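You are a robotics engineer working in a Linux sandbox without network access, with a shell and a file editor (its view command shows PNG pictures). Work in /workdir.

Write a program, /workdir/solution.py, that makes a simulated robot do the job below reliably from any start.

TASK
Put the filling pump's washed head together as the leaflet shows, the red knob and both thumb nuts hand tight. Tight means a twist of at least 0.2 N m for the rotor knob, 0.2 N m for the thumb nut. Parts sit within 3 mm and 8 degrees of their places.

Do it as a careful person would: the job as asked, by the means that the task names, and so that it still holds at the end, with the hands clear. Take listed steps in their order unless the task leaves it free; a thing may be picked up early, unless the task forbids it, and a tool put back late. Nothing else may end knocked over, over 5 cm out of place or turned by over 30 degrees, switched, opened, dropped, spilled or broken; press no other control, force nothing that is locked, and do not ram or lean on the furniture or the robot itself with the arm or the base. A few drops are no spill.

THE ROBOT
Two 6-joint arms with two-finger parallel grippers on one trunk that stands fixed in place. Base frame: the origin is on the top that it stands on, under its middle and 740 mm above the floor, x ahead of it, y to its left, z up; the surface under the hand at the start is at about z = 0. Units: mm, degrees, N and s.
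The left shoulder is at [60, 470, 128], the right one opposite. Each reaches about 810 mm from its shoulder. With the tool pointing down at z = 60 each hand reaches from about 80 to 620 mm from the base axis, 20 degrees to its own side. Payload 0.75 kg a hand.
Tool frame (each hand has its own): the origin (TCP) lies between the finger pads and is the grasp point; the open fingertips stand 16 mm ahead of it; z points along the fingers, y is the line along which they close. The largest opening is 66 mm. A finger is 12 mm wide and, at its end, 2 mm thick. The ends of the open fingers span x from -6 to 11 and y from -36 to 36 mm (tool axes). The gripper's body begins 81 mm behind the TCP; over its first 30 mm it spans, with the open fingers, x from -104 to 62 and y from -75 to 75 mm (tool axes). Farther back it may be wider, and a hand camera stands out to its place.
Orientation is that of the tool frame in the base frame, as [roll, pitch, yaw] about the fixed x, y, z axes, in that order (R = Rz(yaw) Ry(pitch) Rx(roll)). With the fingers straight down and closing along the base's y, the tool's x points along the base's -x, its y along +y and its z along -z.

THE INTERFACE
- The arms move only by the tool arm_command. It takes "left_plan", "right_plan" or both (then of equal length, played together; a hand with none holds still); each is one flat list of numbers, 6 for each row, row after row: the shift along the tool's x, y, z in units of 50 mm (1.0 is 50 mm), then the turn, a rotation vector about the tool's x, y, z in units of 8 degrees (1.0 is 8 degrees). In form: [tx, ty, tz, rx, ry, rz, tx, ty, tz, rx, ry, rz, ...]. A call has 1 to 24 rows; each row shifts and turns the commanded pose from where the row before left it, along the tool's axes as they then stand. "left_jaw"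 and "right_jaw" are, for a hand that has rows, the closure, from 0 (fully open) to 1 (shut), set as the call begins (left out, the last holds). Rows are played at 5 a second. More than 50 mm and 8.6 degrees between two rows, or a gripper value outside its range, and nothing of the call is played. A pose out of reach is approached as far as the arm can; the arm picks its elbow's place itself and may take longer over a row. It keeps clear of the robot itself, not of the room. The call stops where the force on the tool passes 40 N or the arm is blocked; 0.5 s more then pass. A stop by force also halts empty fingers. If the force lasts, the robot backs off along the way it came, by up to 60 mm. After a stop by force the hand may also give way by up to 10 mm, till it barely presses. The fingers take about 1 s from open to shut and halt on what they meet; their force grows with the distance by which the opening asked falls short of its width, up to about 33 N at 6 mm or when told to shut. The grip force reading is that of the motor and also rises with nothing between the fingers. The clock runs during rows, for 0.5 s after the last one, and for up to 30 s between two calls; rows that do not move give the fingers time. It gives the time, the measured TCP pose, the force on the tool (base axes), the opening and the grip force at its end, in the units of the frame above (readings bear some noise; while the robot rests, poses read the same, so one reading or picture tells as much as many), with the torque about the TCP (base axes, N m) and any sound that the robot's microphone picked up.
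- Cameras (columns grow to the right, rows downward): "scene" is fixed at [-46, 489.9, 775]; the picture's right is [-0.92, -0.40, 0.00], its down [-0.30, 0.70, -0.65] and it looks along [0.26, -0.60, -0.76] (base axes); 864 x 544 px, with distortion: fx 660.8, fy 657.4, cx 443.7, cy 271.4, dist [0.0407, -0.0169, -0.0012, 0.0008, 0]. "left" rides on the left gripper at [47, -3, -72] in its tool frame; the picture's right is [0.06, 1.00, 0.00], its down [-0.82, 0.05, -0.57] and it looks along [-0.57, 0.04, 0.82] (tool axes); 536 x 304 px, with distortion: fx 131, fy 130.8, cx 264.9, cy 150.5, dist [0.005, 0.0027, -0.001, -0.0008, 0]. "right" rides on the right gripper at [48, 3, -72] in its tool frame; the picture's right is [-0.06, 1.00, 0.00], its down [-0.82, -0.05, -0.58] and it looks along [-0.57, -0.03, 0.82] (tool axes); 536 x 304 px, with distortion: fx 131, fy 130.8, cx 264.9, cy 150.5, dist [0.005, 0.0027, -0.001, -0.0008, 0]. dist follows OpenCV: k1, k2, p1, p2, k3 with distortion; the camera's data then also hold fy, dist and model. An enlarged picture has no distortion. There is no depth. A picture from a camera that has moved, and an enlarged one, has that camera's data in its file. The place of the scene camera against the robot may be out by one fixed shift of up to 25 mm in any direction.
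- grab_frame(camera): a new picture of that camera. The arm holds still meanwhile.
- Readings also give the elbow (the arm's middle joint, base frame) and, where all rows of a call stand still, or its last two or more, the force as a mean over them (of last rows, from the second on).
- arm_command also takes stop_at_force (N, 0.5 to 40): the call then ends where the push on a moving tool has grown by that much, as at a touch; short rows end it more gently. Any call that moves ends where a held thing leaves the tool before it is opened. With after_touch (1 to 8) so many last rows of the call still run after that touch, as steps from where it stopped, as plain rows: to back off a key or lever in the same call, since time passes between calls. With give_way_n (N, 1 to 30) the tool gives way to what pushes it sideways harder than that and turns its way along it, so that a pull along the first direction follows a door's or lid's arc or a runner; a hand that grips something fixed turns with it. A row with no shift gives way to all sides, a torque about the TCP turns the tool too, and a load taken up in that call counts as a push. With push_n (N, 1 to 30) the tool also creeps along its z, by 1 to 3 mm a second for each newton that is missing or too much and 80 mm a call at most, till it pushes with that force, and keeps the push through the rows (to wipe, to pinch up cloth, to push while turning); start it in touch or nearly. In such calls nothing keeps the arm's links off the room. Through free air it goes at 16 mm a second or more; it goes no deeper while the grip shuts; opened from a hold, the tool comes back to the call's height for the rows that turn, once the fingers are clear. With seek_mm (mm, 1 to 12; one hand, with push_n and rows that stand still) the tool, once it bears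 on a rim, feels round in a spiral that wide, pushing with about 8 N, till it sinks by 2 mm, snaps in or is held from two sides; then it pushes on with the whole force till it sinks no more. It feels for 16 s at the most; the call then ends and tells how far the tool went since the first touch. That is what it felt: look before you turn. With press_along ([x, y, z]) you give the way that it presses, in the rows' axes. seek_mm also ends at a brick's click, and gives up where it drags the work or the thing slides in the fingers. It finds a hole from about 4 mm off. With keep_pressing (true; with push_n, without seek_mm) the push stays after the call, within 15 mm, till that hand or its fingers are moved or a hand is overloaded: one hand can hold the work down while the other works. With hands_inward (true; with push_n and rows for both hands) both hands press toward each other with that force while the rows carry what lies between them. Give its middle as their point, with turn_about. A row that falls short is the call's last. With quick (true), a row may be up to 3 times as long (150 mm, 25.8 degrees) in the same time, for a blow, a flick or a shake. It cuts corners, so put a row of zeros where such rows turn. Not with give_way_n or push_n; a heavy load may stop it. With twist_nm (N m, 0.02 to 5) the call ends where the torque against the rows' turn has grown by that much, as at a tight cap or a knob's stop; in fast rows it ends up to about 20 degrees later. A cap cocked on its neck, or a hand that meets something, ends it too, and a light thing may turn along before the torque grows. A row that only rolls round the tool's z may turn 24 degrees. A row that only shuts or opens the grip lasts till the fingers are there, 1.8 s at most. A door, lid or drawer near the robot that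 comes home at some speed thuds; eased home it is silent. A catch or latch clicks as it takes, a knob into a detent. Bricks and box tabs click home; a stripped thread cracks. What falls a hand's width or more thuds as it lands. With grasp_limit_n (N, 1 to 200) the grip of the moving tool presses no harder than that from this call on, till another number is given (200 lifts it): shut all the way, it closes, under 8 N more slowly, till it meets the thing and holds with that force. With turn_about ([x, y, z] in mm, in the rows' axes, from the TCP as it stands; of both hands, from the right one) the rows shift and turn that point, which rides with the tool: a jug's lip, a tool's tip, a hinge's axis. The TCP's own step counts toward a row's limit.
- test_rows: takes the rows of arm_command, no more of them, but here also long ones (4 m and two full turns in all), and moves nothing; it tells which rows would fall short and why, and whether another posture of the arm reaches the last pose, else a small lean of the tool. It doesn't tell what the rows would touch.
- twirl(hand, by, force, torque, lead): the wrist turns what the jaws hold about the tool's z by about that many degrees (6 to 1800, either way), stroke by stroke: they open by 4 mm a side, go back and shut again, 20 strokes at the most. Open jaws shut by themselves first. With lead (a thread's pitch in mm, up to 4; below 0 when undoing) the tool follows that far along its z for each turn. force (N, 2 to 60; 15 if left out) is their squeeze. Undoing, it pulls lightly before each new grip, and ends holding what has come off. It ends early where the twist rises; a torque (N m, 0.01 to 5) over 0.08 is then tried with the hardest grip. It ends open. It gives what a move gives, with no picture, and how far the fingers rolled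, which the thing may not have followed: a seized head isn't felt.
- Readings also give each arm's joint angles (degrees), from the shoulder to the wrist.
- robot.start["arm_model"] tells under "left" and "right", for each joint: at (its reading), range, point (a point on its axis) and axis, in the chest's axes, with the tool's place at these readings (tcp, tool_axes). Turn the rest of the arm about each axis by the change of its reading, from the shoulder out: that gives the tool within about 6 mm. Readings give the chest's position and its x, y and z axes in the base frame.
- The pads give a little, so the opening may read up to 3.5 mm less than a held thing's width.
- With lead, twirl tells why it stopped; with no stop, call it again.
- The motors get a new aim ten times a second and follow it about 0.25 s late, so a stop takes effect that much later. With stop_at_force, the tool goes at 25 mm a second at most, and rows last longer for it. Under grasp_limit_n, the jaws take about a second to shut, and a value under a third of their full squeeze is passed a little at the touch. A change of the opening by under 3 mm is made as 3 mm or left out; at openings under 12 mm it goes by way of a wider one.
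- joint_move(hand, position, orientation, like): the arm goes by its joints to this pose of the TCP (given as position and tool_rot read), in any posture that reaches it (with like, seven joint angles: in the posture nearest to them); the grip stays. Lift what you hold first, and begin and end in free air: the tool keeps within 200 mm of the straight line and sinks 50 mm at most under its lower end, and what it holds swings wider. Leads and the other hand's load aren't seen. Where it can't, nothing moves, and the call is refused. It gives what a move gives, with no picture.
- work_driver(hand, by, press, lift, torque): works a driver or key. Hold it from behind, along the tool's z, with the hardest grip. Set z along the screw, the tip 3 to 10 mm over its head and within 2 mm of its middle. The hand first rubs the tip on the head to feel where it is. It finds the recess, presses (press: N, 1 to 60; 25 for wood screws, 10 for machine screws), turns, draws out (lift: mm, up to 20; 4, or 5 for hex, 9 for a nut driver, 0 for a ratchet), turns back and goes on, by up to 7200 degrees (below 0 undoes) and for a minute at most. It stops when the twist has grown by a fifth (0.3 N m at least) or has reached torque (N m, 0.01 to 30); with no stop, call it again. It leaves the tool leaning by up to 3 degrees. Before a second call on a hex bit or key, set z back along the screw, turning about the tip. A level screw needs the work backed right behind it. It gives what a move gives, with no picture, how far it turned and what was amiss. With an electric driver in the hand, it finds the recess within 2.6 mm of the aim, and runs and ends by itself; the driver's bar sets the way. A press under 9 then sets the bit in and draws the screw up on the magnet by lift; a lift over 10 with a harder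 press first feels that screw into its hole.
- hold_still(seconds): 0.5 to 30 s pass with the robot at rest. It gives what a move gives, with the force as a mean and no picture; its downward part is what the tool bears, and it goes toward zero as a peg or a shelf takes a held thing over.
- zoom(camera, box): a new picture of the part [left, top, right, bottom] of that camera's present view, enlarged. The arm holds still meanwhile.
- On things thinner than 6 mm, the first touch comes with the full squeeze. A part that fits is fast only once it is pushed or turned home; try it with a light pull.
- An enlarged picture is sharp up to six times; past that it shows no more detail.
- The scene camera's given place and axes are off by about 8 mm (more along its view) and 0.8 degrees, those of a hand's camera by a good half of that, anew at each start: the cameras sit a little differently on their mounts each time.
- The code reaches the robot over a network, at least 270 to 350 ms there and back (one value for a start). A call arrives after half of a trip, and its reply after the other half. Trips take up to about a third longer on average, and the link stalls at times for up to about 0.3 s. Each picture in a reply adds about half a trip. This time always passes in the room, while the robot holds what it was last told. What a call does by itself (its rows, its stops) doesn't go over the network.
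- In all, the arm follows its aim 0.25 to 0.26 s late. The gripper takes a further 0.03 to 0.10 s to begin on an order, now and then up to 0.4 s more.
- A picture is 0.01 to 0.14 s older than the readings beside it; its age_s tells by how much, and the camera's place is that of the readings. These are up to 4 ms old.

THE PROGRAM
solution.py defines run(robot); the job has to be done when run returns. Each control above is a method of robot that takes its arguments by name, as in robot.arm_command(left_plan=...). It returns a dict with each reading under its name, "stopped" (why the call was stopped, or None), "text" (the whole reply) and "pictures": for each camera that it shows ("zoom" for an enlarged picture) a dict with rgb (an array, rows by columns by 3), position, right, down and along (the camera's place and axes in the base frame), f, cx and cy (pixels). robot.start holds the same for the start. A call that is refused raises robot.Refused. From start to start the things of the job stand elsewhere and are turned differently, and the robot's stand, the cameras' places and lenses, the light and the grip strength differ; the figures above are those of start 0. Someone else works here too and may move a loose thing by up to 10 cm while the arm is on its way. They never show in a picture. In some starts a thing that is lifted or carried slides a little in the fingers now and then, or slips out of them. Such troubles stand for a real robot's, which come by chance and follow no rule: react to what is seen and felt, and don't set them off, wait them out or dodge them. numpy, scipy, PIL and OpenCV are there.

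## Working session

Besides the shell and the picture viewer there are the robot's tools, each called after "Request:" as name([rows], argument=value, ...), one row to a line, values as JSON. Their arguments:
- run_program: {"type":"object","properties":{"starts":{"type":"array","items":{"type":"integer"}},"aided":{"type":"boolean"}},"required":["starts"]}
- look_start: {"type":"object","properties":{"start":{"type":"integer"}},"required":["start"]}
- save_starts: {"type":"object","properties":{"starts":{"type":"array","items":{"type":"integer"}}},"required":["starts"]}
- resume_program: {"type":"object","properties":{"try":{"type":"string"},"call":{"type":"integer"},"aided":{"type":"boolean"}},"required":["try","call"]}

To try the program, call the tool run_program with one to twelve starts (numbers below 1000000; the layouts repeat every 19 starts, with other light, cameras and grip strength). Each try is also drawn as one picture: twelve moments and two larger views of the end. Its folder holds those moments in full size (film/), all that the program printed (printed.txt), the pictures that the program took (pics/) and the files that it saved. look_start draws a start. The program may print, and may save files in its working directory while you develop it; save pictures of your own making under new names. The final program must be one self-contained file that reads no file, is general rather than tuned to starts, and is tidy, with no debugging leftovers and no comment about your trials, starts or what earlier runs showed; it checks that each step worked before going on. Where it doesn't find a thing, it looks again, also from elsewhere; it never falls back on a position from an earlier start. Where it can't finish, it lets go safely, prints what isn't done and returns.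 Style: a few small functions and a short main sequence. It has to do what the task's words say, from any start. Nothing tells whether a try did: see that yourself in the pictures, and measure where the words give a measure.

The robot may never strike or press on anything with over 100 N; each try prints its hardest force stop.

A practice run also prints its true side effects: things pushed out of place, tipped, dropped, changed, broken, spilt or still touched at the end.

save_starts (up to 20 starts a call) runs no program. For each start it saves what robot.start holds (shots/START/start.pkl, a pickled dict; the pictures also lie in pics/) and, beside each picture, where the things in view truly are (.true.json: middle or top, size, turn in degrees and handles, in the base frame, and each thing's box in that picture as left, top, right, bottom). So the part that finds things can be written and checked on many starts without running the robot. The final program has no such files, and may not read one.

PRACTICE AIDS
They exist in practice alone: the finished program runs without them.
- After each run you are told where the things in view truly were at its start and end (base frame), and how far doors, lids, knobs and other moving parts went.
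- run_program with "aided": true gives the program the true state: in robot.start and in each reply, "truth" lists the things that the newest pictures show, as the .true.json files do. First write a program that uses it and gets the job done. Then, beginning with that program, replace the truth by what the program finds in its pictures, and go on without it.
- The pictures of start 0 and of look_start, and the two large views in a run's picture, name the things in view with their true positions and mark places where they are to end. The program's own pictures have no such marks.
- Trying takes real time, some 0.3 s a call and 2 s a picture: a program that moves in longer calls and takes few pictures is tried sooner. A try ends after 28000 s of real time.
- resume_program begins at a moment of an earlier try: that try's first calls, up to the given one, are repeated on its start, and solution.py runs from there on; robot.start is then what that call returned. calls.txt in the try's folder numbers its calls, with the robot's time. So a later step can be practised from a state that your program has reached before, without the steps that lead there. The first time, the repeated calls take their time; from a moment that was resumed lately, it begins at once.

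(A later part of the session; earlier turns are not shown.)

Request:
run_program(starts=[71,72,73,74,75,76,77,78,79,80,81,82])

```text
start 71: the program ran to its end; ended at 1288 s after 850 calls; force stops 0; side effects: none; picture: runs/037_start71/film.png
truly, at the start (base frame, mm): filling pump middle [226.0, -55.0, 62.0], turned -85.0 degrees; pump rotor middle [282.0, 256.0, 26.0], turned -64.0 degrees; pump roller middle [151.0, 277.0, 8.0], turned -3.0 degrees; pump roller middle [111.0, 161.0, 10.0], turned 176.0 degrees; pump roller middle [165.0, 142.0, 16.0], turned -90.0 degrees; pump roller middle [148.0, 89.0, 16.0], turned -25.0 degrees; rotor disc middle [341.0, 177.0, 9.0], turned -4.0 degrees; tube track middle [317.0, -265.0, 29.0], turned 84.0 degrees; pump cover middle [126.0, -242.0, 19.0], turned 17.0 degrees; rotor knob middle [106.0, 211.0, 10.0], turned 42.0 degrees; thumb nut middle [217.0, 165.0, 13.0], turned -90.0 degrees; thumb nut middle [217.0, 105.0, 13.0], turned -90.0 degrees; teal t-shirt middle [493.0, 377.0, 44.0], its own corners (two of the hem, then the upper outer ends) [[587.0, 386.0, 4.0], [483.0, 358.0, 2.0], [574.0, 506.0, 12.0], [562.0, 318.0, 1.0]], the middle of its top edge [383.0, 410.0, 5.0], 12% lying open; green t-shirt middle [481.0, -494.0, 46.0], its own corners (two of the hem, then the upper outer ends) [[383.0, -451.0, 2.0], [415.0, -470.0, 1.0], [385.0, -534.0, 30.0], [385.0, -519.0, 4.0]], the middle of its top edge [540.0, -515.0, 79.0], 12% lying open; rotor parts board middle [225.0, 165.0, 8.0], turned -90.0 degrees; track parts board middle [235.0, -265.0, 3.0], turned -90.0 degrees
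truly, at the end (base frame, mm): filling pump middle [226.0, -55.0, 62.0], turned -85.0 degrees; pump rotor middle [226.0, -55.0, 84.0], turned -85.0 degrees; pump roller middle [208.0, -56.0, 86.0], turned -47.0 degrees; rotor disc middle [226.0, -56.0, 101.0], turned -86.0 degrees; tube track middle [255.0, -53.0, 85.0], turned -85.0 degrees; pump cover middle [231.0, -55.0, 120.0], turned -85.0 degrees; rotor knob middle [226.0, -55.0, 116.0], turned -122.0 degrees; thumb nut middle [237.0, -105.0, 120.0], turned 78.0 degrees; thumb nut middle [228.0, -5.0, 120.0], turned 160.0 degrees; track parts board middle [235.0, -265.0, 3.0], turned -90.0 degrees; teal t-shirt middle [493.0, 377.0, 44.0], its own corners (two of the hem, then the upper outer ends) [[587.0, 386.0, 4.0], [483.0, 358.0, 2.0], [574.0, 506.0, 12.0], [562.0, 318.0, 1.0]], the middle of its top edge [383.0, 410.0, 5.0], 12% lying open; green t-shirt middle [481.0, -494.0, 46.0], its own corners (two of the hem, then the upper outer ends) [[383.0, -451.0, 2.0], [415.0, -470.0, 1.0], [385.0, -534.0, 30.0], [385.0, -519.0, 4.0]], the middle of its top edge [540.0, -515.0, 79.0], 12% lying open; rotor parts board middle [225.0, 164.0, 8.0], turned -90.0 degrees; filling pump leaflet middle [518.0, -106.0, 133.0], turned -89.0 degrees

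start 72: the program ran to its end; ended at 1356 s after 1032 calls; force stops 0; side effects: none; picture: runs/037_start72/film.png
truly, at the start (base frame, mm): filling pump middle [189.0, -55.0, 62.0], turned 98.0 degrees; pump rotor middle [334.0, 228.0, 25.0], turned -78.0 degrees; pump roller middle [150.0, 189.0, 16.0], turned -87.0 degrees; pump roller middle [234.0, 278.0, 8.0], turned 171.0 degrees; pump roller middle [248.0, 195.0, 16.0], turned 133.0 degrees; pump roller middle [141.0, 109.0, 16.0], turned 35.0 degrees; rotor disc middle [332.0, 123.0, 10.0], turned -115.0 degrees; tube track middle [315.0, -251.0, 29.0], turned 79.0 degrees; pump cover middle [133.0, -281.0, 19.0], turned 97.0 degrees; rotor knob middle [205.0, 199.0, 16.0], turned -57.0 degrees; thumb nut middle [115.0, 246.0, 11.0], turned -169.0 degrees; thumb nut middle [168.0, 253.0, 13.0], turned -140.0 degrees; green t-shirt middle [481.0, -494.0, 46.0], its own corners (two of the hem, then the upper outer ends) [[383.0, -451.0, 2.0], [415.0, -470.0, 1.0], [385.0, -534.0, 30.0], [385.0, -519.0, 4.0]], the middle of its top edge [540.0, -515.0, 79.0], 12% lying open; teal t-shirt middle [493.0, 377.0, 44.0], its own corners (two of the hem, then the upper outer ends) [[587.0, 386.0, 4.0], [483.0, 358.0, 2.0], [574.0, 506.0, 12.0], [562.0, 318.0, 1.0]], the middle of its top edge [383.0, 410.0, 5.0], 12% lying open; rotor parts board middle [225.0, 165.0, 8.0], turned -90.0 degrees; track parts board middle [235.0, -265.0, 3.0], turned -90.0 degrees
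truly, at the end (base frame, mm): filling pump middle [189.0, -55.0, 62.0], turned 98.0 degrees; pump rotor middle [189.0, -55.0, 84.0], turned -172.0 degrees; pump roller middle [187.0, -37.0, 86.0], turned -170.0 degrees; pump roller middle [207.0, -52.0, 86.0], turned -135.0 degrees; pump roller middle [191.0, -73.0, 86.0], turned -12.0 degrees; pump roller middle [171.0, -57.0, 86.0], turned -94.0 degrees; rotor disc middle [188.0, -54.0, 101.0], turned -173.0 degrees; tube track middle [161.0, -59.0, 85.0], turned 98.0 degrees; pump cover middle [184.0, -56.0, 120.0], turned 98.0 degrees; rotor knob middle [189.0, -55.0, 116.0], turned -30.0 degrees; thumb nut middle [176.0, -6.0, 120.0], turned -136.0 degrees; thumb nut middle [190.0, -105.0, 120.0], turned 176.0 degrees; teal t-shirt middle [493.0, 377.0, 44.0], its own corners (two of the hem, then the upper outer ends) [[587.0, 386.0, 4.0], [483.0, 358.0, 2.0], [574.0, 506.0, 12.0], [562.0, 318.0, 1.0]], the middle of its top edge [383.0, 410.0, 5.0], 12% lying open; track parts board middle [235.0, -265.0, 3.0], turned -90.0 degrees; green t-shirt middle [481.0, -494.0, 46.0], its own corners (two of the hem, then the upper outer ends) [[383.0, -451.0, 2.0], [415.0, -470.0, 1.0], [385.0, -534.0, 30.0], [385.0, -519.0, 4.0]], the middle of its top edge [540.0, -515.0, 79.0], 12% lying open; rotor parts board middle [225.0, 165.0, 8.0], turned -90.0 degrees
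trying again: the thumb nut doesn't sit in its place

start 73: the program ran to its end; ended at 1299 s after 930 calls; force stops 0; side effects: none; picture: runs/037_start73/film.png
truly, at the start (base frame, mm): filling pump middle [228.0, -45.0, 62.0], turned -88.0 degrees; pump rotor middle [297.0, 246.0, 26.0], turned 105.0 degrees; pump roller middle [210.0, 117.0, 16.0], turned -174.0 degrees; pump roller middle [128.0, 279.0, 8.0], turned 6.0 degrees; pump roller middle [250.0, 82.0, 16.0], turned 175.0 degrees; pump roller middle [137.0, 97.0, 16.0], turned 89.0 degrees; rotor disc middle [321.0, 163.0, 11.0], turned -3.0 degrees; tube track middle [268.0, -280.0, 29.0], turned -120.0 degrees; pump cover middle [117.0, -327.0, 19.0], turned -58.0 degrees; rotor knob middle [190.0, 241.0, 16.0], turned 100.0 degrees; thumb nut middle [217.0, 165.0, 13.0], turned -90.0 degrees; thumb nut middle [115.0, 184.0, 11.0], turned 66.0 degrees; teal t-shirt middle [493.0, 377.0, 44.0], its own corners (two of the hem, then the upper outer ends) [[587.0, 386.0, 4.0], [483.0, 358.0, 2.0], [574.0, 506.0, 12.0], [562.0, 318.0, 1.0]], the middle of its top edge [383.0, 410.0, 5.0], 12% lying open; green t-shirt middle [481.0, -494.0, 46.0], its own corners (two of the hem, then the upper outer ends) [[383.0, -451.0, 2.0], [415.0, -470.0, 1.0], [385.0, -534.0, 30.0], [385.0, -519.0, 4.0]], the middle of its top edge [540.0, -515.0, 79.0], 12% lying open; rotor parts board middle [225.0, 165.0, 8.0], turned -90.0 degrees; track parts board middle [235.0, -265.0, 3.0], turned -90.0 degrees
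truly, at the end (base frame, mm): filling pump middle [228.0, -45.0, 62.0], turned -88.0 degrees; pump rotor middle [228.0, -45.0, 84.0], turned -88.0 degrees; pump roller middle [229.0, -63.0, 86.0], turned 162.0 degrees; rotor disc middle [228.0, -45.0, 101.0], turned -179.0 degrees; tube track middle [257.0, -44.0, 85.0], turned -88.0 degrees; pump cover middle [233.0, -45.0, 120.0], turned -89.0 degrees; rotor knob middle [228.0, -45.0, 116.0], turned 119.0 degrees; thumb nut middle [236.0, -95.0, 120.0], turned -131.0 degrees; thumb nut middle [233.0, 5.0, 120.0], turned 123.0 degrees; track parts board middle [235.0, -265.0, 3.0], turned -90.0 degrees; teal t-shirt middle [493.0, 377.0, 44.0], its own corners (two of the hem, then the upper outer ends) [[587.0, 386.0, 4.0], [483.0, 358.0, 2.0], [574.0, 506.0, 12.0], [562.0, 318.0, 1.0]], the middle of its top edge [383.0, 410.0, 5.0], 12% lying open; green t-shirt middle [481.0, -494.0, 46.0], its own corners (two of the hem, then the upper outer ends) [[383.0, -451.0, 2.0], [415.0, -470.0, 1.0], [385.0, -534.0, 30.0], [385.0, -519.0, 4.0]], the middle of its top edge [540.0, -515.0, 79.0], 12% lying open; rotor parts board middle [225.0, 165.0, 8.0], turned -90.0 degrees; filling pump leaflet middle [493.0, -134.0, 133.0], turned -86.0 degrees
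trying again: the roller isn't where it was
trying again: the cover has slipped in the fingers
trying again: the cover isn't where it was

start 74: the program ran to its end; ended at 1279 s after 836 calls; force stops 0; side effects: none; picture: runs/037_start74/film.png
truly, at the start (base frame, mm): filling pump middle [352.0, -51.0, 62.0], turned 167.0 degrees; pump rotor middle [394.0, 216.0, 26.0], turned -145.0 degrees; pump roller middle [205.0, 185.0, 8.0], turned 91.0 degrees; pump roller middle [210.0, 133.0, 10.0], turned -92.0 degrees; pump roller middle [265.0, 142.0, 16.0], turned -90.0 degrees; pump roller middle [215.0, 270.0, 10.0], turned 100.0 degrees; rotor disc middle [380.0, 120.0, 11.0], turned -110.0 degrees; tube track middle [398.0, -283.0, 29.0], turned 58.0 degrees; pump cover middle [269.0, -317.0, 19.0], turned -86.0 degrees; rotor knob middle [295.0, 225.0, 16.0], turned 111.0 degrees; thumb nut middle [317.0, 165.0, 13.0], turned -90.0 degrees; thumb nut middle [295.0, 100.0, 13.0], turned 20.0 degrees; rotor parts board middle [325.0, 165.0, 8.0], turned -90.0 degrees; track parts board middle [335.0, -261.0, 3.0], turned -90.0 degrees; green t-shirt middle [581.0, -494.0, 46.0], its own corners (two of the hem, then the upper outer ends) [[483.0, -451.0, 2.0], [515.0, -470.0, 1.0], [485.0, -534.0, 30.0], [485.0, -519.0, 4.0]], the middle of its top edge [640.0, -515.0, 79.0], 12% lying open; filling pump leaflet middle [592.0, -47.0, 133.0], turned -89.0 degrees
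truly, at the end (base frame, mm): filling pump middle [352.0, -51.0, 62.0], turned 167.0 degrees; pump rotor middle [352.0, -51.0, 84.0], turned 76.0 degrees; pump roller middle [335.0, -47.0, 86.0], turned -157.0 degrees; pump roller middle [357.0, -34.0, 86.0], turned -13.0 degrees; pump roller middle [348.0, -69.0, 86.0], turned -84.0 degrees; pump roller middle [370.0, -56.0, 86.0], turned 145.0 degrees; rotor disc middle [352.0, -52.0, 101.0], turned -14.0 degrees; tube track middle [346.0, -80.0, 85.0], turned 167.0 degrees; pump cover middle [351.0, -57.0, 120.0], turned 167.0 degrees; rotor knob middle [352.0, -51.0, 116.0], turned 164.0 degrees; thumb nut middle [302.0, -46.0, 120.0], turned 157.0 degrees; thumb nut middle [399.0, -69.0, 120.0], turned -102.0 degrees; track parts board middle [335.0, -261.0, 3.0], turned -90.0 degrees; rotor parts board middle [325.0, 165.0, 8.0], turned -90.0 degrees; teal t-shirt middle [593.0, 377.0, 44.0], its own corners (two of the hem, then the upper outer ends) [[687.0, 386.0, 4.0], [583.0, 358.0, 2.0], [674.0, 506.0, 12.0], [662.0, 318.0, 1.0]], the middle of its top edge [483.0, 410.0, 5.0], 12% lying open; green t-shirt middle [581.0, -494.0, 46.0], its own corners (two of the hem, then the upper outer ends) [[483.0, -451.0, 2.0], [515.0, -470.0, 1.0], [485.0, -534.0, 30.0], [485.0, -519.0, 4.0]], the middle of its top edge [640.0, -515.0, 79.0], 12% lying open

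start 75: the program ran to its end; ended at 1193 s after 867 calls; force stops 0; side effects: none; picture: runs/037_start75/film.png
truly, at the start (base frame, mm): filling pump middle [183.0, 2.0, 62.0], turned -173.0 degrees; pump rotor middle [280.0, 260.0, 26.0], turned -78.0 degrees; pump roller middle [165.0, 282.0, 16.0], turned -90.0 degrees; pump roller middle [142.0, 139.0, 16.0], turned -97.0 degrees; pump roller middle [174.0, 204.0, 16.0], turned 166.0 degrees; pump roller middle [126.0, 221.0, 16.0], turned -44.0 degrees; rotor disc middle [296.0, 170.0, 11.0], turned 79.0 degrees; tube track middle [304.0, -204.0, 29.0], turned -90.0 degrees; pump cover middle [163.0, -288.0, 19.0], turned 146.0 degrees; rotor knob middle [125.0, 332.0, 12.0], turned -161.0 degrees; thumb nut middle [217.0, 215.0, 13.0], turned -90.0 degrees; thumb nut middle [184.0, 151.0, 13.0], turned -122.0 degrees; green t-shirt middle [481.0, -444.0, 46.0], its own corners (two of the hem, then the upper outer ends) [[383.0, -401.0, 2.0], [415.0, -420.0, 1.0], [385.0, -484.0, 30.0], [385.0, -469.0, 4.0]], the middle of its top edge [540.0, -465.0, 79.0], 12% lying open; teal t-shirt middle [493.0, 427.0, 44.0], its own corners (two of the hem, then the upper outer ends) [[587.0, 436.0, 4.0], [483.0, 408.0, 2.0], [574.0, 556.0, 12.0], [562.0, 368.0, 1.0]], the middle of its top edge [383.0, 460.0, 5.0], 12% lying open; rotor parts board middle [225.0, 215.0, 8.0], turned -90.0 degrees; track parts board middle [235.0, -204.0, 3.0], turned -90.0 degrees
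truly, at the end (base frame, mm): filling pump middle [183.0, 2.0, 62.0], turned -173.0 degrees; pump rotor middle [182.0, 3.0, 84.0], turned -173.0 degrees; pump roller middle [184.0, -15.0, 86.0], turned -113.0 degrees; pump roller middle [200.0, 5.0, 86.0], turned -96.0 degrees; pump roller middle [180.0, 21.0, 86.0], turned -54.0 degrees; rotor disc middle [182.0, 3.0, 101.0], turned -174.0 degrees; tube track middle [185.0, -26.0, 85.0], turned -173.0 degrees; pump cover middle [184.0, -2.0, 120.0], turned -174.0 degrees; rotor knob middle [183.0, 2.0, 116.0], turned 102.0 degrees; thumb nut middle [134.0, -9.0, 120.0], turned -149.0 degrees; thumb nut middle [233.0, 2.0, 120.0], turned 52.0 degrees; teal t-shirt middle [493.0, 427.0, 44.0], its own corners (two of the hem, then the upper outer ends) [[587.0, 436.0, 4.0], [483.0, 408.0, 2.0], [574.0, 556.0, 12.0], [562.0, 368.0, 1.0]], the middle of its top edge [383.0, 460.0, 5.0], 12% lying open; green t-shirt middle [481.0, -444.0, 46.0], its own corners (two of the hem, then the upper outer ends) [[383.0, -401.0, 2.0], [415.0, -420.0, 1.0], [385.0, -484.0, 30.0], [385.0, -469.0, 4.0]], the middle of its top edge [540.0, -465.0, 79.0], 12% lying open; rotor parts board middle [224.0, 215.0, 8.0], turned -90.0 degrees; track parts board middle [235.0, -204.0, 3.0], turned -90.0 degrees; filling pump leaflet middle [501.0, 48.0, 133.0], turned -86.0 degrees

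start 76: the program ran to its end; ended at 1371 s after 999 calls; force stops 0; side effects: none; picture: runs/037_start76/film.png
truly, at the start (base frame, mm): filling pump middle [224.0, -56.0, 62.0], turned -94.0 degrees; pump rotor middle [340.0, 197.0, 24.0], turned 84.0 degrees; pump roller middle [100.0, 205.0, 8.0], turned 92.0 degrees; pump roller middle [211.0, 192.0, 16.0], turned -113.0 degrees; pump roller middle [102.0, 125.0, 8.0], turned 98.0 degrees; pump roller middle [135.0, 90.0, 16.0], turned -170.0 degrees; rotor disc middle [332.0, 88.0, 10.0], turned 81.0 degrees; tube track middle [305.0, -282.0, 29.0], turned 176.0 degrees; pump cover middle [118.0, -265.0, 18.0], turned 144.0 degrees; rotor knob middle [211.0, 123.0, 16.0], turned -180.0 degrees; thumb nut middle [208.0, 269.0, 8.0], turned 119.0 degrees; thumb nut middle [265.0, 132.0, 13.0], turned 81.0 degrees; filling pump leaflet middle [521.0, -120.0, 133.0], turned -92.0 degrees; rotor parts board middle [225.0, 165.0, 8.0], turned -90.0 degrees; track parts board middle [235.0, -265.0, 3.0], turned -90.0 degrees; teal t-shirt middle [493.0, 378.0, 44.0], its own corners (two of the hem, then the upper outer ends) [[587.0, 386.0, 4.0], [482.0, 359.0, 2.0], [573.0, 507.0, 12.0], [562.0, 318.0, 1.0]], the middle of its top edge [383.0, 410.0, 5.0], 12% lying open
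truly, at the end (base frame, mm): filling pump middle [224.0, -56.0, 62.0], turned -94.0 degrees; pump rotor middle [224.0, -56.0, 84.0], turned -4.0 degrees; pump roller middle [223.0, -75.0, 86.0], turned -152.0 degrees; pump roller middle [206.0, -55.0, 86.0], turned 82.0 degrees; rotor disc middle [225.0, -56.0, 101.0], turned -5.0 degrees; tube track middle [253.0, -59.0, 85.0], turned -94.0 degrees; pump cover middle [230.0, -56.0, 120.0], turned -94.0 degrees; rotor knob middle [224.0, -56.0, 116.0], turned -156.0 degrees; thumb nut middle [234.0, -6.0, 120.0], turned -78.0 degrees; thumb nut middle [226.0, -106.0, 120.0], turned 115.0 degrees; teal t-shirt middle [493.0, 378.0, 44.0], its own corners (two of the hem, then the upper outer ends) [[587.0, 386.0, 4.0], [482.0, 359.0, 2.0], [573.0, 507.0, 12.0], [562.0, 318.0, 1.0]], the middle of its top edge [383.0, 410.0, 5.0], 12% lying open; track parts board middle [235.0, -265.0, 3.0], turned -90.0 degrees; green t-shirt middle [482.0, -494.0, 46.0], its own corners (two of the hem, then the upper outer ends) [[383.0, -451.0, 2.0], [415.0, -469.0, 1.0], [385.0, -533.0, 30.0], [385.0, -519.0, 4.0]], the middle of its top edge [540.0, -515.0, 79.0], 12% lying open; rotor parts board middle [228.0, 169.0, 8.0], turned -90.0 degrees; filling pump leaflet middle [521.0, -120.0, 133.0], turned -92.0 degrees
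trying again: stopped in row 3 (left hand): the held thing left the tool; the commanded pose is now the measured one
trying again: stopped in row 4 (left hand): the held thing left the tool; the commanded pose is now the measured one

start 77: the program ran to its end; ended at 1319 s after 985 calls; force stops 0; side effects: none; picture: runs/037_start77/film.png
truly, at the start (base frame, mm): filling pump middle [171.0, 41.0, 62.0], turned 98.0 degrees; pump rotor middle [280.0, 310.0, 26.0], turned -78.0 degrees; pump roller middle [111.0, 366.0, 10.0], turned -24.0 degrees; pump roller middle [172.0, 262.0, 16.0], turned 81.0 degrees; pump roller middle [98.0, 272.0, 8.0], turned 106.0 degrees; pump roller middle [173.0, 350.0, 16.0], turned 96.0 degrees; rotor disc middle [263.0, 205.0, 11.0], turned 179.0 degrees; tube track middle [304.0, -165.0, 29.0], turned -90.0 degrees; pump cover middle [190.0, -138.0, 19.0], turned -74.0 degrees; rotor knob middle [217.0, 325.0, 16.0], turned -90.0 degrees; thumb nut middle [217.0, 265.0, 13.0], turned -90.0 degrees; thumb nut middle [124.0, 319.0, 13.0], turned 176.0 degrees; teal t-shirt middle [493.0, 477.0, 44.0], its own corners (two of the hem, then the upper outer ends) [[587.0, 486.0, 4.0], [483.0, 458.0, 2.0], [574.0, 606.0, 12.0], [562.0, 418.0, 1.0]], the middle of its top edge [383.0, 510.0, 5.0], 12% lying open; rotor parts board middle [225.0, 265.0, 8.0], turned -90.0 degrees; green t-shirt middle [481.0, -394.0, 46.0], its own corners (two of the hem, then the upper outer ends) [[383.0, -351.0, 2.0], [415.0, -370.0, 1.0], [385.0, -434.0, 30.0], [385.0, -419.0, 4.0]], the middle of its top edge [540.0, -415.0, 79.0], 12% lying open; track parts board middle [235.0, -165.0, 3.0], turned -90.0 degrees
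truly, at the end (base frame, mm): filling pump middle [171.0, 41.0, 62.0], turned 98.0 degrees; pump rotor middle [171.0, 41.0, 84.0], turned 97.0 degrees; pump roller middle [169.0, 59.0, 86.0], turned 131.0 degrees; pump roller middle [173.0, 23.0, 86.0], turned 74.0 degrees; rotor disc middle [170.0, 41.0, 101.0], turned 97.0 degrees; tube track middle [142.0, 37.0, 85.0], turned 97.0 degrees; pump cover middle [166.0, 40.0, 120.0], turned 98.0 degrees; rotor knob middle [171.0, 41.0, 116.0], turned 51.0 degrees; thumb nut middle [158.0, 90.0, 120.0], turned -17.0 degrees; thumb nut middle [172.0, -9.0, 120.0], turned -111.0 degrees; green t-shirt middle [481.0, -394.0, 46.0], its own corners (two of the hem, then the upper outer ends) [[383.0, -351.0, 2.0], [415.0, -370.0, 1.0], [385.0, -434.0, 30.0], [385.0, -419.0, 4.0]], the middle of its top edge [540.0, -415.0, 79.0], 12% lying open; rotor parts board middle [225.0, 265.0, 8.0], turned -90.0 degrees; teal t-shirt middle [493.0, 477.0, 44.0], its own corners (two of the hem, then the upper outer ends) [[587.0, 486.0, 4.0], [483.0, 458.0, 2.0], [574.0, 606.0, 12.0], [562.0, 418.0, 1.0]], the middle of its top edge [383.0, 510.0, 5.0], 12% lying open; track parts board middle [235.0, -165.0, 3.0], turned -90.0 degrees; filling pump leaflet middle [495.0, -51.0, 133.0], turned -88.0 degrees

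start 78: the program ran to its end; ended at 1319 s after 901 calls; force stops 0; side effects: none; picture: runs/037_start78/film.png
truly, at the start (base frame, mm): filling pump middle [221.0, -60.0, 62.0], turned -86.0 degrees; pump rotor middle [323.0, 237.0, 26.0], turned -58.0 degrees; pump roller middle [141.0, 207.0, 16.0], turned 170.0 degrees; pump roller middle [126.0, 98.0, 16.0], turned 170.0 degrees; pump roller middle [108.0, 268.0, 8.0], turned 52.0 degrees; pump roller middle [179.0, 259.0, 16.0], turned -124.0 degrees; rotor disc middle [237.0, 110.0, 11.0], turned -96.0 degrees; tube track middle [304.0, -265.0, 29.0], turned -90.0 degrees; pump cover middle [141.0, -323.0, 19.0], turned 138.0 degrees; rotor knob middle [231.0, 290.0, 12.0], turned -175.0 degrees; thumb nut middle [186.0, 186.0, 13.0], turned -70.0 degrees; thumb nut middle [170.0, 118.0, 13.0], turned 141.0 degrees; teal t-shirt middle [493.0, 377.0, 44.0], its own corners (two of the hem, then the upper outer ends) [[587.0, 386.0, 4.0], [483.0, 358.0, 2.0], [574.0, 506.0, 12.0], [562.0, 318.0, 1.0]], the middle of its top edge [383.0, 410.0, 5.0], 12% lying open; rotor parts board middle [225.0, 165.0, 8.0], turned -90.0 degrees; green t-shirt middle [481.0, -494.0, 46.0], its own corners (two of the hem, then the upper outer ends) [[383.0, -451.0, 2.0], [415.0, -470.0, 1.0], [385.0, -534.0, 30.0], [385.0, -519.0, 4.0]], the middle of its top edge [540.0, -515.0, 79.0], 12% lying open; filling pump leaflet middle [498.0, 14.0, 133.0], turned -91.0 degrees
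truly, at the end (base frame, mm): filling pump middle [221.0, -60.0, 62.0], turned -86.0 degrees; pump rotor middle [221.0, -60.0, 84.0], turned -86.0 degrees; pump roller middle [203.0, -61.0, 86.0], turned -86.0 degrees; rotor disc middle [221.0, -60.0, 101.0], turned -87.0 degrees; tube track middle [250.0, -57.0, 85.0], turned -86.0 degrees; pump cover middle [226.0, -59.0, 120.0], turned -86.0 degrees; rotor knob middle [221.0, -60.0, 116.0], turned -162.0 degrees; thumb nut middle [230.0, -109.0, 120.0], turned -25.0 degrees; thumb nut middle [224.0, -9.0, 120.0], turned 17.0 degrees; teal t-shirt middle [493.0, 377.0, 44.0], its own corners (two of the hem, then the upper outer ends) [[587.0, 386.0, 4.0], [483.0, 358.0, 2.0], [574.0, 506.0, 12.0], [562.0, 318.0, 1.0]], the middle of its top edge [383.0, 410.0, 5.0], 12% lying open; track parts board middle [235.0, -265.0, 3.0], turned -90.0 degrees; green t-shirt middle [481.0, -494.0, 46.0], its own corners (two of the hem, then the upper outer ends) [[383.0, -451.0, 2.0], [415.0, -470.0, 1.0], [385.0, -534.0, 30.0], [385.0, -519.0, 4.0]], the middle of its top edge [540.0, -515.0, 79.0], 12% lying open; rotor parts board middle [229.0, 157.0, 8.0], turned -89.0 degrees; filling pump leaflet middle [498.0, 14.0, 133.0], turned -91.0 degrees

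start 79: the program ran to its end; ended at 1123 s after 774 calls; force stops 0; side effects: none; picture: runs/037_start79/film.png
truly, at the start (base frame, mm): filling pump middle [230.0, -52.0, 62.0], turned -94.0 degrees; pump rotor middle [273.0, 255.0, 26.0], turned 83.0 degrees; pump roller middle [135.0, 247.0, 16.0], turned -14.0 degrees; pump roller middle [199.0, 226.0, 16.0], turned 123.0 degrees; pump roller middle [165.0, 142.0, 16.0], turned -90.0 degrees; pump roller middle [127.0, 138.0, 16.0], turned -169.0 degrees; rotor disc middle [335.0, 153.0, 10.0], turned -113.0 degrees; tube track middle [298.0, -361.0, 29.0], turned -60.0 degrees; pump cover middle [162.0, -218.0, 19.0], turned -4.0 degrees; rotor knob middle [159.0, 79.0, 16.0], turned 140.0 degrees; thumb nut middle [217.0, 165.0, 13.0], turned -90.0 degrees; thumb nut middle [214.0, 93.0, 13.0], turned 85.0 degrees; teal t-shirt middle [493.0, 377.0, 44.0], its own corners (two of the hem, then the upper outer ends) [[587.0, 386.0, 4.0], [483.0, 358.0, 2.0], [574.0, 506.0, 12.0], [562.0, 318.0, 1.0]], the middle of its top edge [383.0, 410.0, 5.0], 12% lying open; green t-shirt middle [481.0, -494.0, 46.0], its own corners (two of the hem, then the upper outer ends) [[383.0, -451.0, 2.0], [415.0, -470.0, 1.0], [385.0, -534.0, 30.0], [385.0, -519.0, 4.0]], the middle of its top edge [540.0, -515.0, 79.0], 12% lying open; rotor parts board middle [225.0, 165.0, 8.0], turned -90.0 degrees; track parts board middle [235.0, -265.0, 3.0], turned -90.0 degrees
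truly, at the end (base frame, mm): filling pump middle [230.0, -52.0, 62.0], turned -94.0 degrees; pump rotor middle [230.0, -51.0, 84.0], turned 176.0 degrees; rotor disc middle [229.0, -51.0, 101.0], turned 176.0 degrees; tube track middle [259.0, -53.0, 85.0], turned -94.0 degrees; pump cover middle [235.0, -51.0, 120.0], turned -93.0 degrees; rotor knob middle [230.0, -52.0, 116.0], turned 64.0 degrees; thumb nut middle [233.0, -102.0, 120.0], turned 96.0 degrees; thumb nut middle [239.0, -2.0, 120.0], turned -34.0 degrees; teal t-shirt middle [493.0, 377.0, 44.0], its own corners (two of the hem, then the upper outer ends) [[587.0, 386.0, 4.0], [483.0, 358.0, 2.0], [574.0, 506.0, 12.0], [562.0, 318.0, 1.0]], the middle of its top edge [383.0, 410.0, 5.0], 12% lying open; track parts board middle [235.0, -265.0, 3.0], turned -90.0 degrees; green t-shirt middle [481.0, -494.0, 46.0], its own corners (two of the hem, then the upper outer ends) [[383.0, -451.0, 2.0], [415.0, -470.0, 1.0], [385.0, -534.0, 30.0], [385.0, -519.0, 4.0]], the middle of its top edge [540.0, -515.0, 79.0], 12% lying open; rotor parts board middle [224.0, 166.0, 8.0], turned -90.0 degrees; filling pump leaflet middle [496.0, 24.0, 133.0], turned -92.0 degrees

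start 80: the program ran to its end; ended at 1289 s after 888 calls; force stops 0; side effects: none; picture: runs/037_start80/film.png
truly, at the start (base frame, mm): filling pump middle [225.0, -50.0, 62.0], turned -90.0 degrees; pump rotor middle [130.0, 262.0, 25.0], turned -141.0 degrees; pump roller middle [216.0, 116.0, 16.0], turned 52.0 degrees; pump roller middle [349.0, 213.0, 8.0], turned 89.0 degrees; pump roller middle [204.0, 54.0, 8.0], turned 176.0 degrees; pump roller middle [165.0, 97.0, 16.0], turned -90.0 degrees; rotor disc middle [280.0, 120.0, 11.0], turned -110.0 degrees; tube track middle [304.0, -281.0, 29.0], turned 92.0 degrees; pump cover middle [158.0, -261.0, 19.0], turned 55.0 degrees; rotor knob middle [217.0, 225.0, 16.0], turned -90.0 degrees; thumb nut middle [112.0, 159.0, 10.0], turned 116.0 degrees; thumb nut middle [112.0, 107.0, 10.0], turned 154.0 degrees; teal t-shirt middle [493.0, 377.0, 44.0], its own corners (two of the hem, then the upper outer ends) [[587.0, 386.0, 4.0], [483.0, 358.0, 2.0], [574.0, 506.0, 12.0], [562.0, 318.0, 1.0]], the middle of its top edge [383.0, 410.0, 5.0], 12% lying open; green t-shirt middle [481.0, -494.0, 46.0], its own corners (two of the hem, then the upper outer ends) [[383.0, -451.0, 2.0], [415.0, -470.0, 1.0], [385.0, -534.0, 30.0], [385.0, -519.0, 4.0]], the middle of its top edge [540.0, -515.0, 79.0], 12% lying open; rotor parts board middle [225.0, 165.0, 8.0], turned -90.0 degrees; track parts board middle [239.0, -267.0, 3.0], turned -82.0 degrees
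truly, at the end (base frame, mm): filling pump middle [225.0, -50.0, 62.0], turned -90.0 degrees; pump rotor middle [225.0, -51.0, 84.0], turned 1.0 degrees; pump roller middle [206.0, -51.0, 86.0], turned -113.0 degrees; rotor disc middle [224.0, -51.0, 101.0], turned -89.0 degrees; tube track middle [254.0, -51.0, 85.0], turned -90.0 degrees; pump cover middle [231.0, -50.0, 120.0], turned -90.0 degrees; rotor knob middle [225.0, -50.0, 116.0], turned -94.0 degrees; thumb nut middle [231.0, 0.0, 120.0], turned 166.0 degrees; thumb nut middle [231.0, -100.0, 120.0], turned -146.0 degrees; teal t-shirt middle [493.0, 377.0, 44.0], its own corners (two of the hem, then the upper outer ends) [[587.0, 386.0, 4.0], [483.0, 358.0, 2.0], [574.0, 506.0, 12.0], [562.0, 318.0, 1.0]], the middle of its top edge [383.0, 410.0, 5.0], 12% lying open; track parts board middle [239.0, -267.0, 3.0], turned -82.0 degrees; green t-shirt middle [481.0, -494.0, 46.0], its own corners (two of the hem, then the upper outer ends) [[383.0, -451.0, 2.0], [415.0, -470.0, 1.0], [385.0, -534.0, 30.0], [385.0, -519.0, 4.0]], the middle of its top edge [540.0, -515.0, 79.0], 12% lying open; rotor parts board middle [225.0, 164.0, 8.0], turned -90.0 degrees

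start 81: the program ran to its end; ended at 1369 s after 947 calls; force stops 0; side effects: none; picture: runs/037_start81/film.png
truly, at the start (base frame, mm): filling pump middle [225.0, -50.0, 62.0], turned -90.0 degrees; pump rotor middle [280.0, 210.0, 26.0], turned -78.0 degrees; pump roller middle [220.0, 55.0, 8.0], turned 5.0 degrees; pump roller middle [99.0, 102.0, 8.0], turned 93.0 degrees; pump roller middle [107.0, 122.0, 8.0], turned 128.0 degrees; pump roller middle [164.0, 257.0, 16.0], turned -11.0 degrees; rotor disc middle [329.0, 119.0, 11.0], turned 167.0 degrees; tube track middle [289.0, -228.0, 29.0], turned 76.0 degrees; pump cover middle [143.0, -267.0, 19.0], turned 57.0 degrees; rotor knob middle [206.0, 197.0, 16.0], turned 32.0 degrees; thumb nut middle [113.0, 201.0, 10.0], turned 82.0 degrees; thumb nut middle [217.0, 105.0, 13.0], turned -90.0 degrees; rotor parts board middle [225.0, 165.0, 8.0], turned -90.0 degrees; teal t-shirt middle [493.0, 377.0, 44.0], its own corners (two of the hem, then the upper outer ends) [[587.0, 386.0, 4.0], [483.0, 358.0, 2.0], [574.0, 506.0, 12.0], [562.0, 318.0, 1.0]], the middle of its top edge [383.0, 410.0, 5.0], 12% lying open; green t-shirt middle [481.0, -494.0, 46.0], its own corners (two of the hem, then the upper outer ends) [[383.0, -451.0, 2.0], [415.0, -470.0, 1.0], [385.0, -534.0, 30.0], [385.0, -519.0, 4.0]], the middle of its top edge [540.0, -515.0, 79.0], 12% lying open; track parts board middle [235.0, -265.0, 3.0], turned -90.0 degrees
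truly, at the end (base frame, mm): filling pump middle [225.0, -50.0, 62.0], turned -90.0 degrees; pump rotor middle [224.0, -50.0, 84.0], turned -90.0 degrees; pump roller middle [206.0, -49.0, 86.0], turned 170.0 degrees; rotor disc middle [224.0, -50.0, 101.0], turned -90.0 degrees; tube track middle [254.0, -50.0, 85.0], turned -90.0 degrees; pump cover middle [230.0, -51.0, 120.0], turned -91.0 degrees; rotor knob middle [225.0, -50.0, 116.0], turned 64.0 degrees; thumb nut middle [231.0, -100.0, 120.0], turned -180.0 degrees; thumb nut middle [231.0, 0.0, 120.0], turned 151.0 degrees; track parts board middle [235.0, -265.0, 3.0], turned -90.0 degrees; teal t-shirt middle [491.0, 376.0, 38.0], its own corners (two of the hem, then the upper outer ends) [[587.0, 385.0, 3.0], [483.0, 359.0, 2.0], [573.0, 507.0, 12.0], [563.0, 318.0, 1.0]], the middle of its top edge [382.0, 411.0, 4.0], 12% lying open; green t-shirt middle [481.0, -494.0, 46.0], its own corners (two of the hem, then the upper outer ends) [[383.0, -451.0, 2.0], [415.0, -470.0, 1.0], [385.0, -534.0, 30.0], [385.0, -519.0, 4.0]], the middle of its top edge [540.0, -515.0, 79.0], 12% lying open; rotor parts board middle [226.0, 163.0, 8.0], turned -90.0 degrees; filling pump leaflet middle [492.0, -118.0, 133.0], turned -91.0 degrees
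trying again: the thumb nut isn't where it was

start 82: the program ran to its end; ended at 1210 s after 863 calls; force stops 0; side effects: none; picture: runs/037_start82/film.png
truly, at the start (base frame, mm): filling pump middle [225.0, 0.0, 62.0], turned -90.0 degrees; pump rotor middle [315.0, 303.0, 26.0], turned -53.0 degrees; pump roller middle [327.0, 226.0, 16.0], turned 126.0 degrees; pump roller middle [126.0, 247.0, 16.0], turned -90.0 degrees; pump roller middle [135.0, 320.0, 10.0], turned -180.0 degrees; pump roller middle [246.0, 254.0, 16.0], turned 46.0 degrees; rotor disc middle [297.0, 135.0, 11.0], turned 58.0 degrees; tube track middle [292.0, -166.0, 29.0], turned 98.0 degrees; pump cover middle [120.0, -204.0, 19.0], turned 90.0 degrees; rotor knob middle [93.0, 213.0, 12.0], turned 79.0 degrees; thumb nut middle [169.0, 266.0, 13.0], turned -43.0 degrees; thumb nut middle [193.0, 144.0, 13.0], turned -173.0 degrees; teal t-shirt middle [493.0, 427.0, 44.0], its own corners (two of the hem, then the upper outer ends) [[587.0, 436.0, 4.0], [483.0, 408.0, 2.0], [574.0, 556.0, 12.0], [562.0, 368.0, 1.0]], the middle of its top edge [383.0, 460.0, 5.0], 12% lying open; green t-shirt middle [481.0, -444.0, 46.0], its own corners (two of the hem, then the upper outer ends) [[383.0, -401.0, 2.0], [415.0, -420.0, 1.0], [385.0, -484.0, 30.0], [385.0, -469.0, 4.0]], the middle of its top edge [540.0, -465.0, 79.0], 12% lying open; rotor parts board middle [225.0, 215.0, 8.0], turned -90.0 degrees; track parts board middle [235.0, -215.0, 3.0], turned -90.0 degrees
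truly, at the end (base frame, mm): filling pump middle [225.0, 0.0, 62.0], turned -90.0 degrees; pump rotor middle [225.0, 0.0, 84.0], turned 0.0 degrees; pump roller middle [226.0, -19.0, 86.0], turned 142.0 degrees; pump roller middle [206.0, -1.0, 86.0], turned 113.0 degrees; pump roller middle [225.0, 18.0, 86.0], turned 2.0 degrees; rotor disc middle [225.0, 0.0, 101.0], turned -90.0 degrees; tube track middle [255.0, 0.0, 85.0], turned -90.0 degrees; pump cover middle [230.0, 0.0, 120.0], turned -90.0 degrees; rotor knob middle [225.0, 0.0, 116.0], turned -89.0 degrees; thumb nut middle [231.0, -50.0, 120.0], turned -163.0 degrees; thumb nut middle [231.0, 50.0, 120.0], turned 61.0 degrees; teal t-shirt middle [493.0, 427.0, 44.0], its own corners (two of the hem, then the upper outer ends) [[587.0, 436.0, 4.0], [483.0, 408.0, 2.0], [574.0, 556.0, 12.0], [562.0, 368.0, 1.0]], the middle of its top edge [383.0, 460.0, 5.0], 12% lying open; green t-shirt middle [481.0, -444.0, 46.0], its own corners (two of the hem, then the upper outer ends) [[383.0, -401.0, 2.0], [415.0, -420.0, 1.0], [385.0, -484.0, 30.0], [385.0, -469.0, 4.0]], the middle of its top edge [540.0, -465.0, 79.0], 12% lying open; track parts board middle [235.0, -215.0, 3.0], turned -90.0 degrees; rotor parts board middle [225.0, 215.0, 8.0], turned -90.0 degrees; filling pump leaflet middle [496.0, -91.0, 133.0], turned -95.0 degrees
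trying again: stopped in row 6 (left hand): the held thing left the tool; the commanded pose is now the measured one
```

```bash
cd /workdir; ls; ls dev; cat dev/sum.sh; dev/sum.sh 037 2>&1 | cut -c1-250 | head -100
```

```text
dev
pics
runs
shots
solution.py
start0
bak21
bak25
bak26
bak27
bak28
bak37
build.sh
dims.py
e1.py
e10.py
e11.py
e2.py
e3.py
e4.py
e5.py
e6.py
e7.py
e8.py
e9.py
e_drop.py
e_rec.py
errs.py
errs2.py
even.py
even2.py
fing.py
fitmodel.py
fitmodel2.py
flip.py
geo.py
grips.py
hand.py
hook.py
hub.py
hub2.py
insp.py
insp2.py
key.sh
kin.py
leaf.py
lean.py
lib0.py
main.py
mont.py
off.py
p1_geo.py
p2_arm.py
p3_parts.py
p4_find.py
p5_search.py
p6_plan.py
p7_cell.py
p8_work.py
pumpfit.py
reinsp.py
reinsp2.py
rotyaw.py
slips.py
sub.py
sum.sh
t1.py
t10.py
t11.py
t12.py
t2.py
t3.py
t4.py
t5.py
t6.py
t7.py
t8.py
t9.py
t9b.py
t9c.py
twists.py
wide.py
#!/bin/bash
# sum.sh RUN : one-glance summary of each start of a run
for d in /workdir/runs/$1_start*; do echo "--- $(basename $d)"; grep -E 'TROUBLE|FITTED|SOUGHT|TWIST|GIVE|Error|^real' $d/log.txt | sed -E 's/ +/ /g; s/FITTED (thumb )?//; s/SOUGHT.*/SOUGHT/; s/TWIST ([0-9.]{1,4})[0-9]* at.*/T\1/' | cut -c1-110 | tr '\n' ';'; echo; done
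--- 037_start71
 rotor 241.3; roller 292.5; roller 335.7; roller 389.5; roller 474.5; disc 521.7; T0; T0; T0; T0.30; T0.39; knob 738.2; track 796.8; cover 840.1; T0; T0; T0.33; T0.35; nut 1068.7; T0; T0.36; T0.51; nut 1280.9;real 3268 cpu 109;
--- 037_start72
 rotor 233.7; roller 273.1; roller 329.1; roller 407.9; roller 487.2; disc 526.9; T0; T0.37; T0.40; knob 718.1; track 763.0; cover 803.1; T0; T0.31; T0.39; nut 1004.7; TROUBLE the thumb nut doesn't sit in its place; T0; T0; T0.44; T0.29; nut 1346.3;r
--- 037_start73
 rotor 220.6; roller 260.0; roller 298.9; roller 339.6; TROUBLE the roller isn't where it was; roller 447.8; disc 493.0; T0; T0; T0; T0.45; T0.59; knob 693.8; track 744.0; TROUBLE the cover has slipped in the fingers; GIVE UP 35.4; TROUBLE the cover 
--- 037_start74
 rotor 229.8; roller 317.0; SOUGHT; roller 361.5; roller 438.2; roller 478.6; disc 518.6; T0; T0; T0.38; T0.39; knob 723.0; track 786.1; cover 827.9; T0; T0; T0.32; T0.53; nut 1037.2; T0; T0.33; T0.39; nut 1269.7;real 3209 cpu 114;
--- 037_start75
 rotor 231.5; roller 271.8; roller 312.4; roller 351.4; roller 397.4; disc 432.1; T0; T0.41; T0.50; knob 684.1; track 740.9; cover 788.8; T0; T0; T0.34; T0.40; nut 987.2; T0; T0; T0.34; T0.38; nut 1186.2;real 3204 cpu 109;
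--- 037_start76
 TROUBLE stopped in row 3 (left hand): the held thing left the tool; the commanded pose is now the measured on; GIVE UP 0.0; rotor 268.0; roller 307.8; roller 381.1; roller 479.7; roller 528.7; disc 572.0; T0.34; T0.44; knob 748.2; track 799.0; cover
--- 037_start77
 rotor 240.9; roller 280.9; roller 388.1; roller 433.3; roller 510.2; disc 549.4; T0; T0.34; T0.40; knob 741.4; SOUGHT; track 835.8; cover 899.0; T0; T0; T0.40; T0.33; nut 1107.1; T0; T0; T0.38; T0.40; nut 1312.2;real 3350 cpu 116;
--- 037_start78
 rotor 229.3; roller 269.1; roller 316.1; roller 361.2; roller 442.1; disc 489.5; T0; T0; T0; T0.33; T0.43; knob 743.4; track 792.9; cover 851.3; T0; T0; T0.39; T0.52; nut 1072.9; T0; T0.40; T0.47; nut 1312.1;real 3294 cpu 113;
--- 037_start79
 rotor 225.1; roller 264.1; roller 300.4; roller 340.4; roller 382.7; disc 421.1; SOUGHT; T0; T0.33; T0.37; knob 624.7; track 675.0; cover 717.9; T0; T0.39; T0.37; nut 916.8; T0; T0.35; T0.40; nut 1116.9;real 3029 cpu 110;
--- 037_start80
 rotor 229.4; roller 276.9; roller 322.5; roller 418.6; roller 501.6; disc 542.8; T0; T0; T0.33; T0.38; knob 754.1; track 813.4; cover 862.2; T0; T0.31; T0.33; nut 1079.2; T0; T0.33; T0.36; nut 1282.4;real 3285 cpu 109;
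--- 037_start81
 rotor 225.8; SOUGHT; roller 287.7; roller 407.2; roller 492.3; roller 577.6; disc 626.1; T0; T0.38; T0.45; knob 809.2; track 863.7; cover 910.1; TROUBLE the thumb nut isn't where it was; T0; T0.36; T0.41; nut 1141.9; T0; T0.18; T0.42; T0.45; nut 136
--- 037_start82
 TROUBLE stopped in row 6 (left hand): the held thing left the tool; the commanded pose is now the measured on; GIVE UP 0.0; rotor 273.6; roller 308.2; roller 351.4; roller 390.2; roller 429.9; disc 470.2; T0; T0; T0.35; T0.37; knob 695.2; track 751.
```

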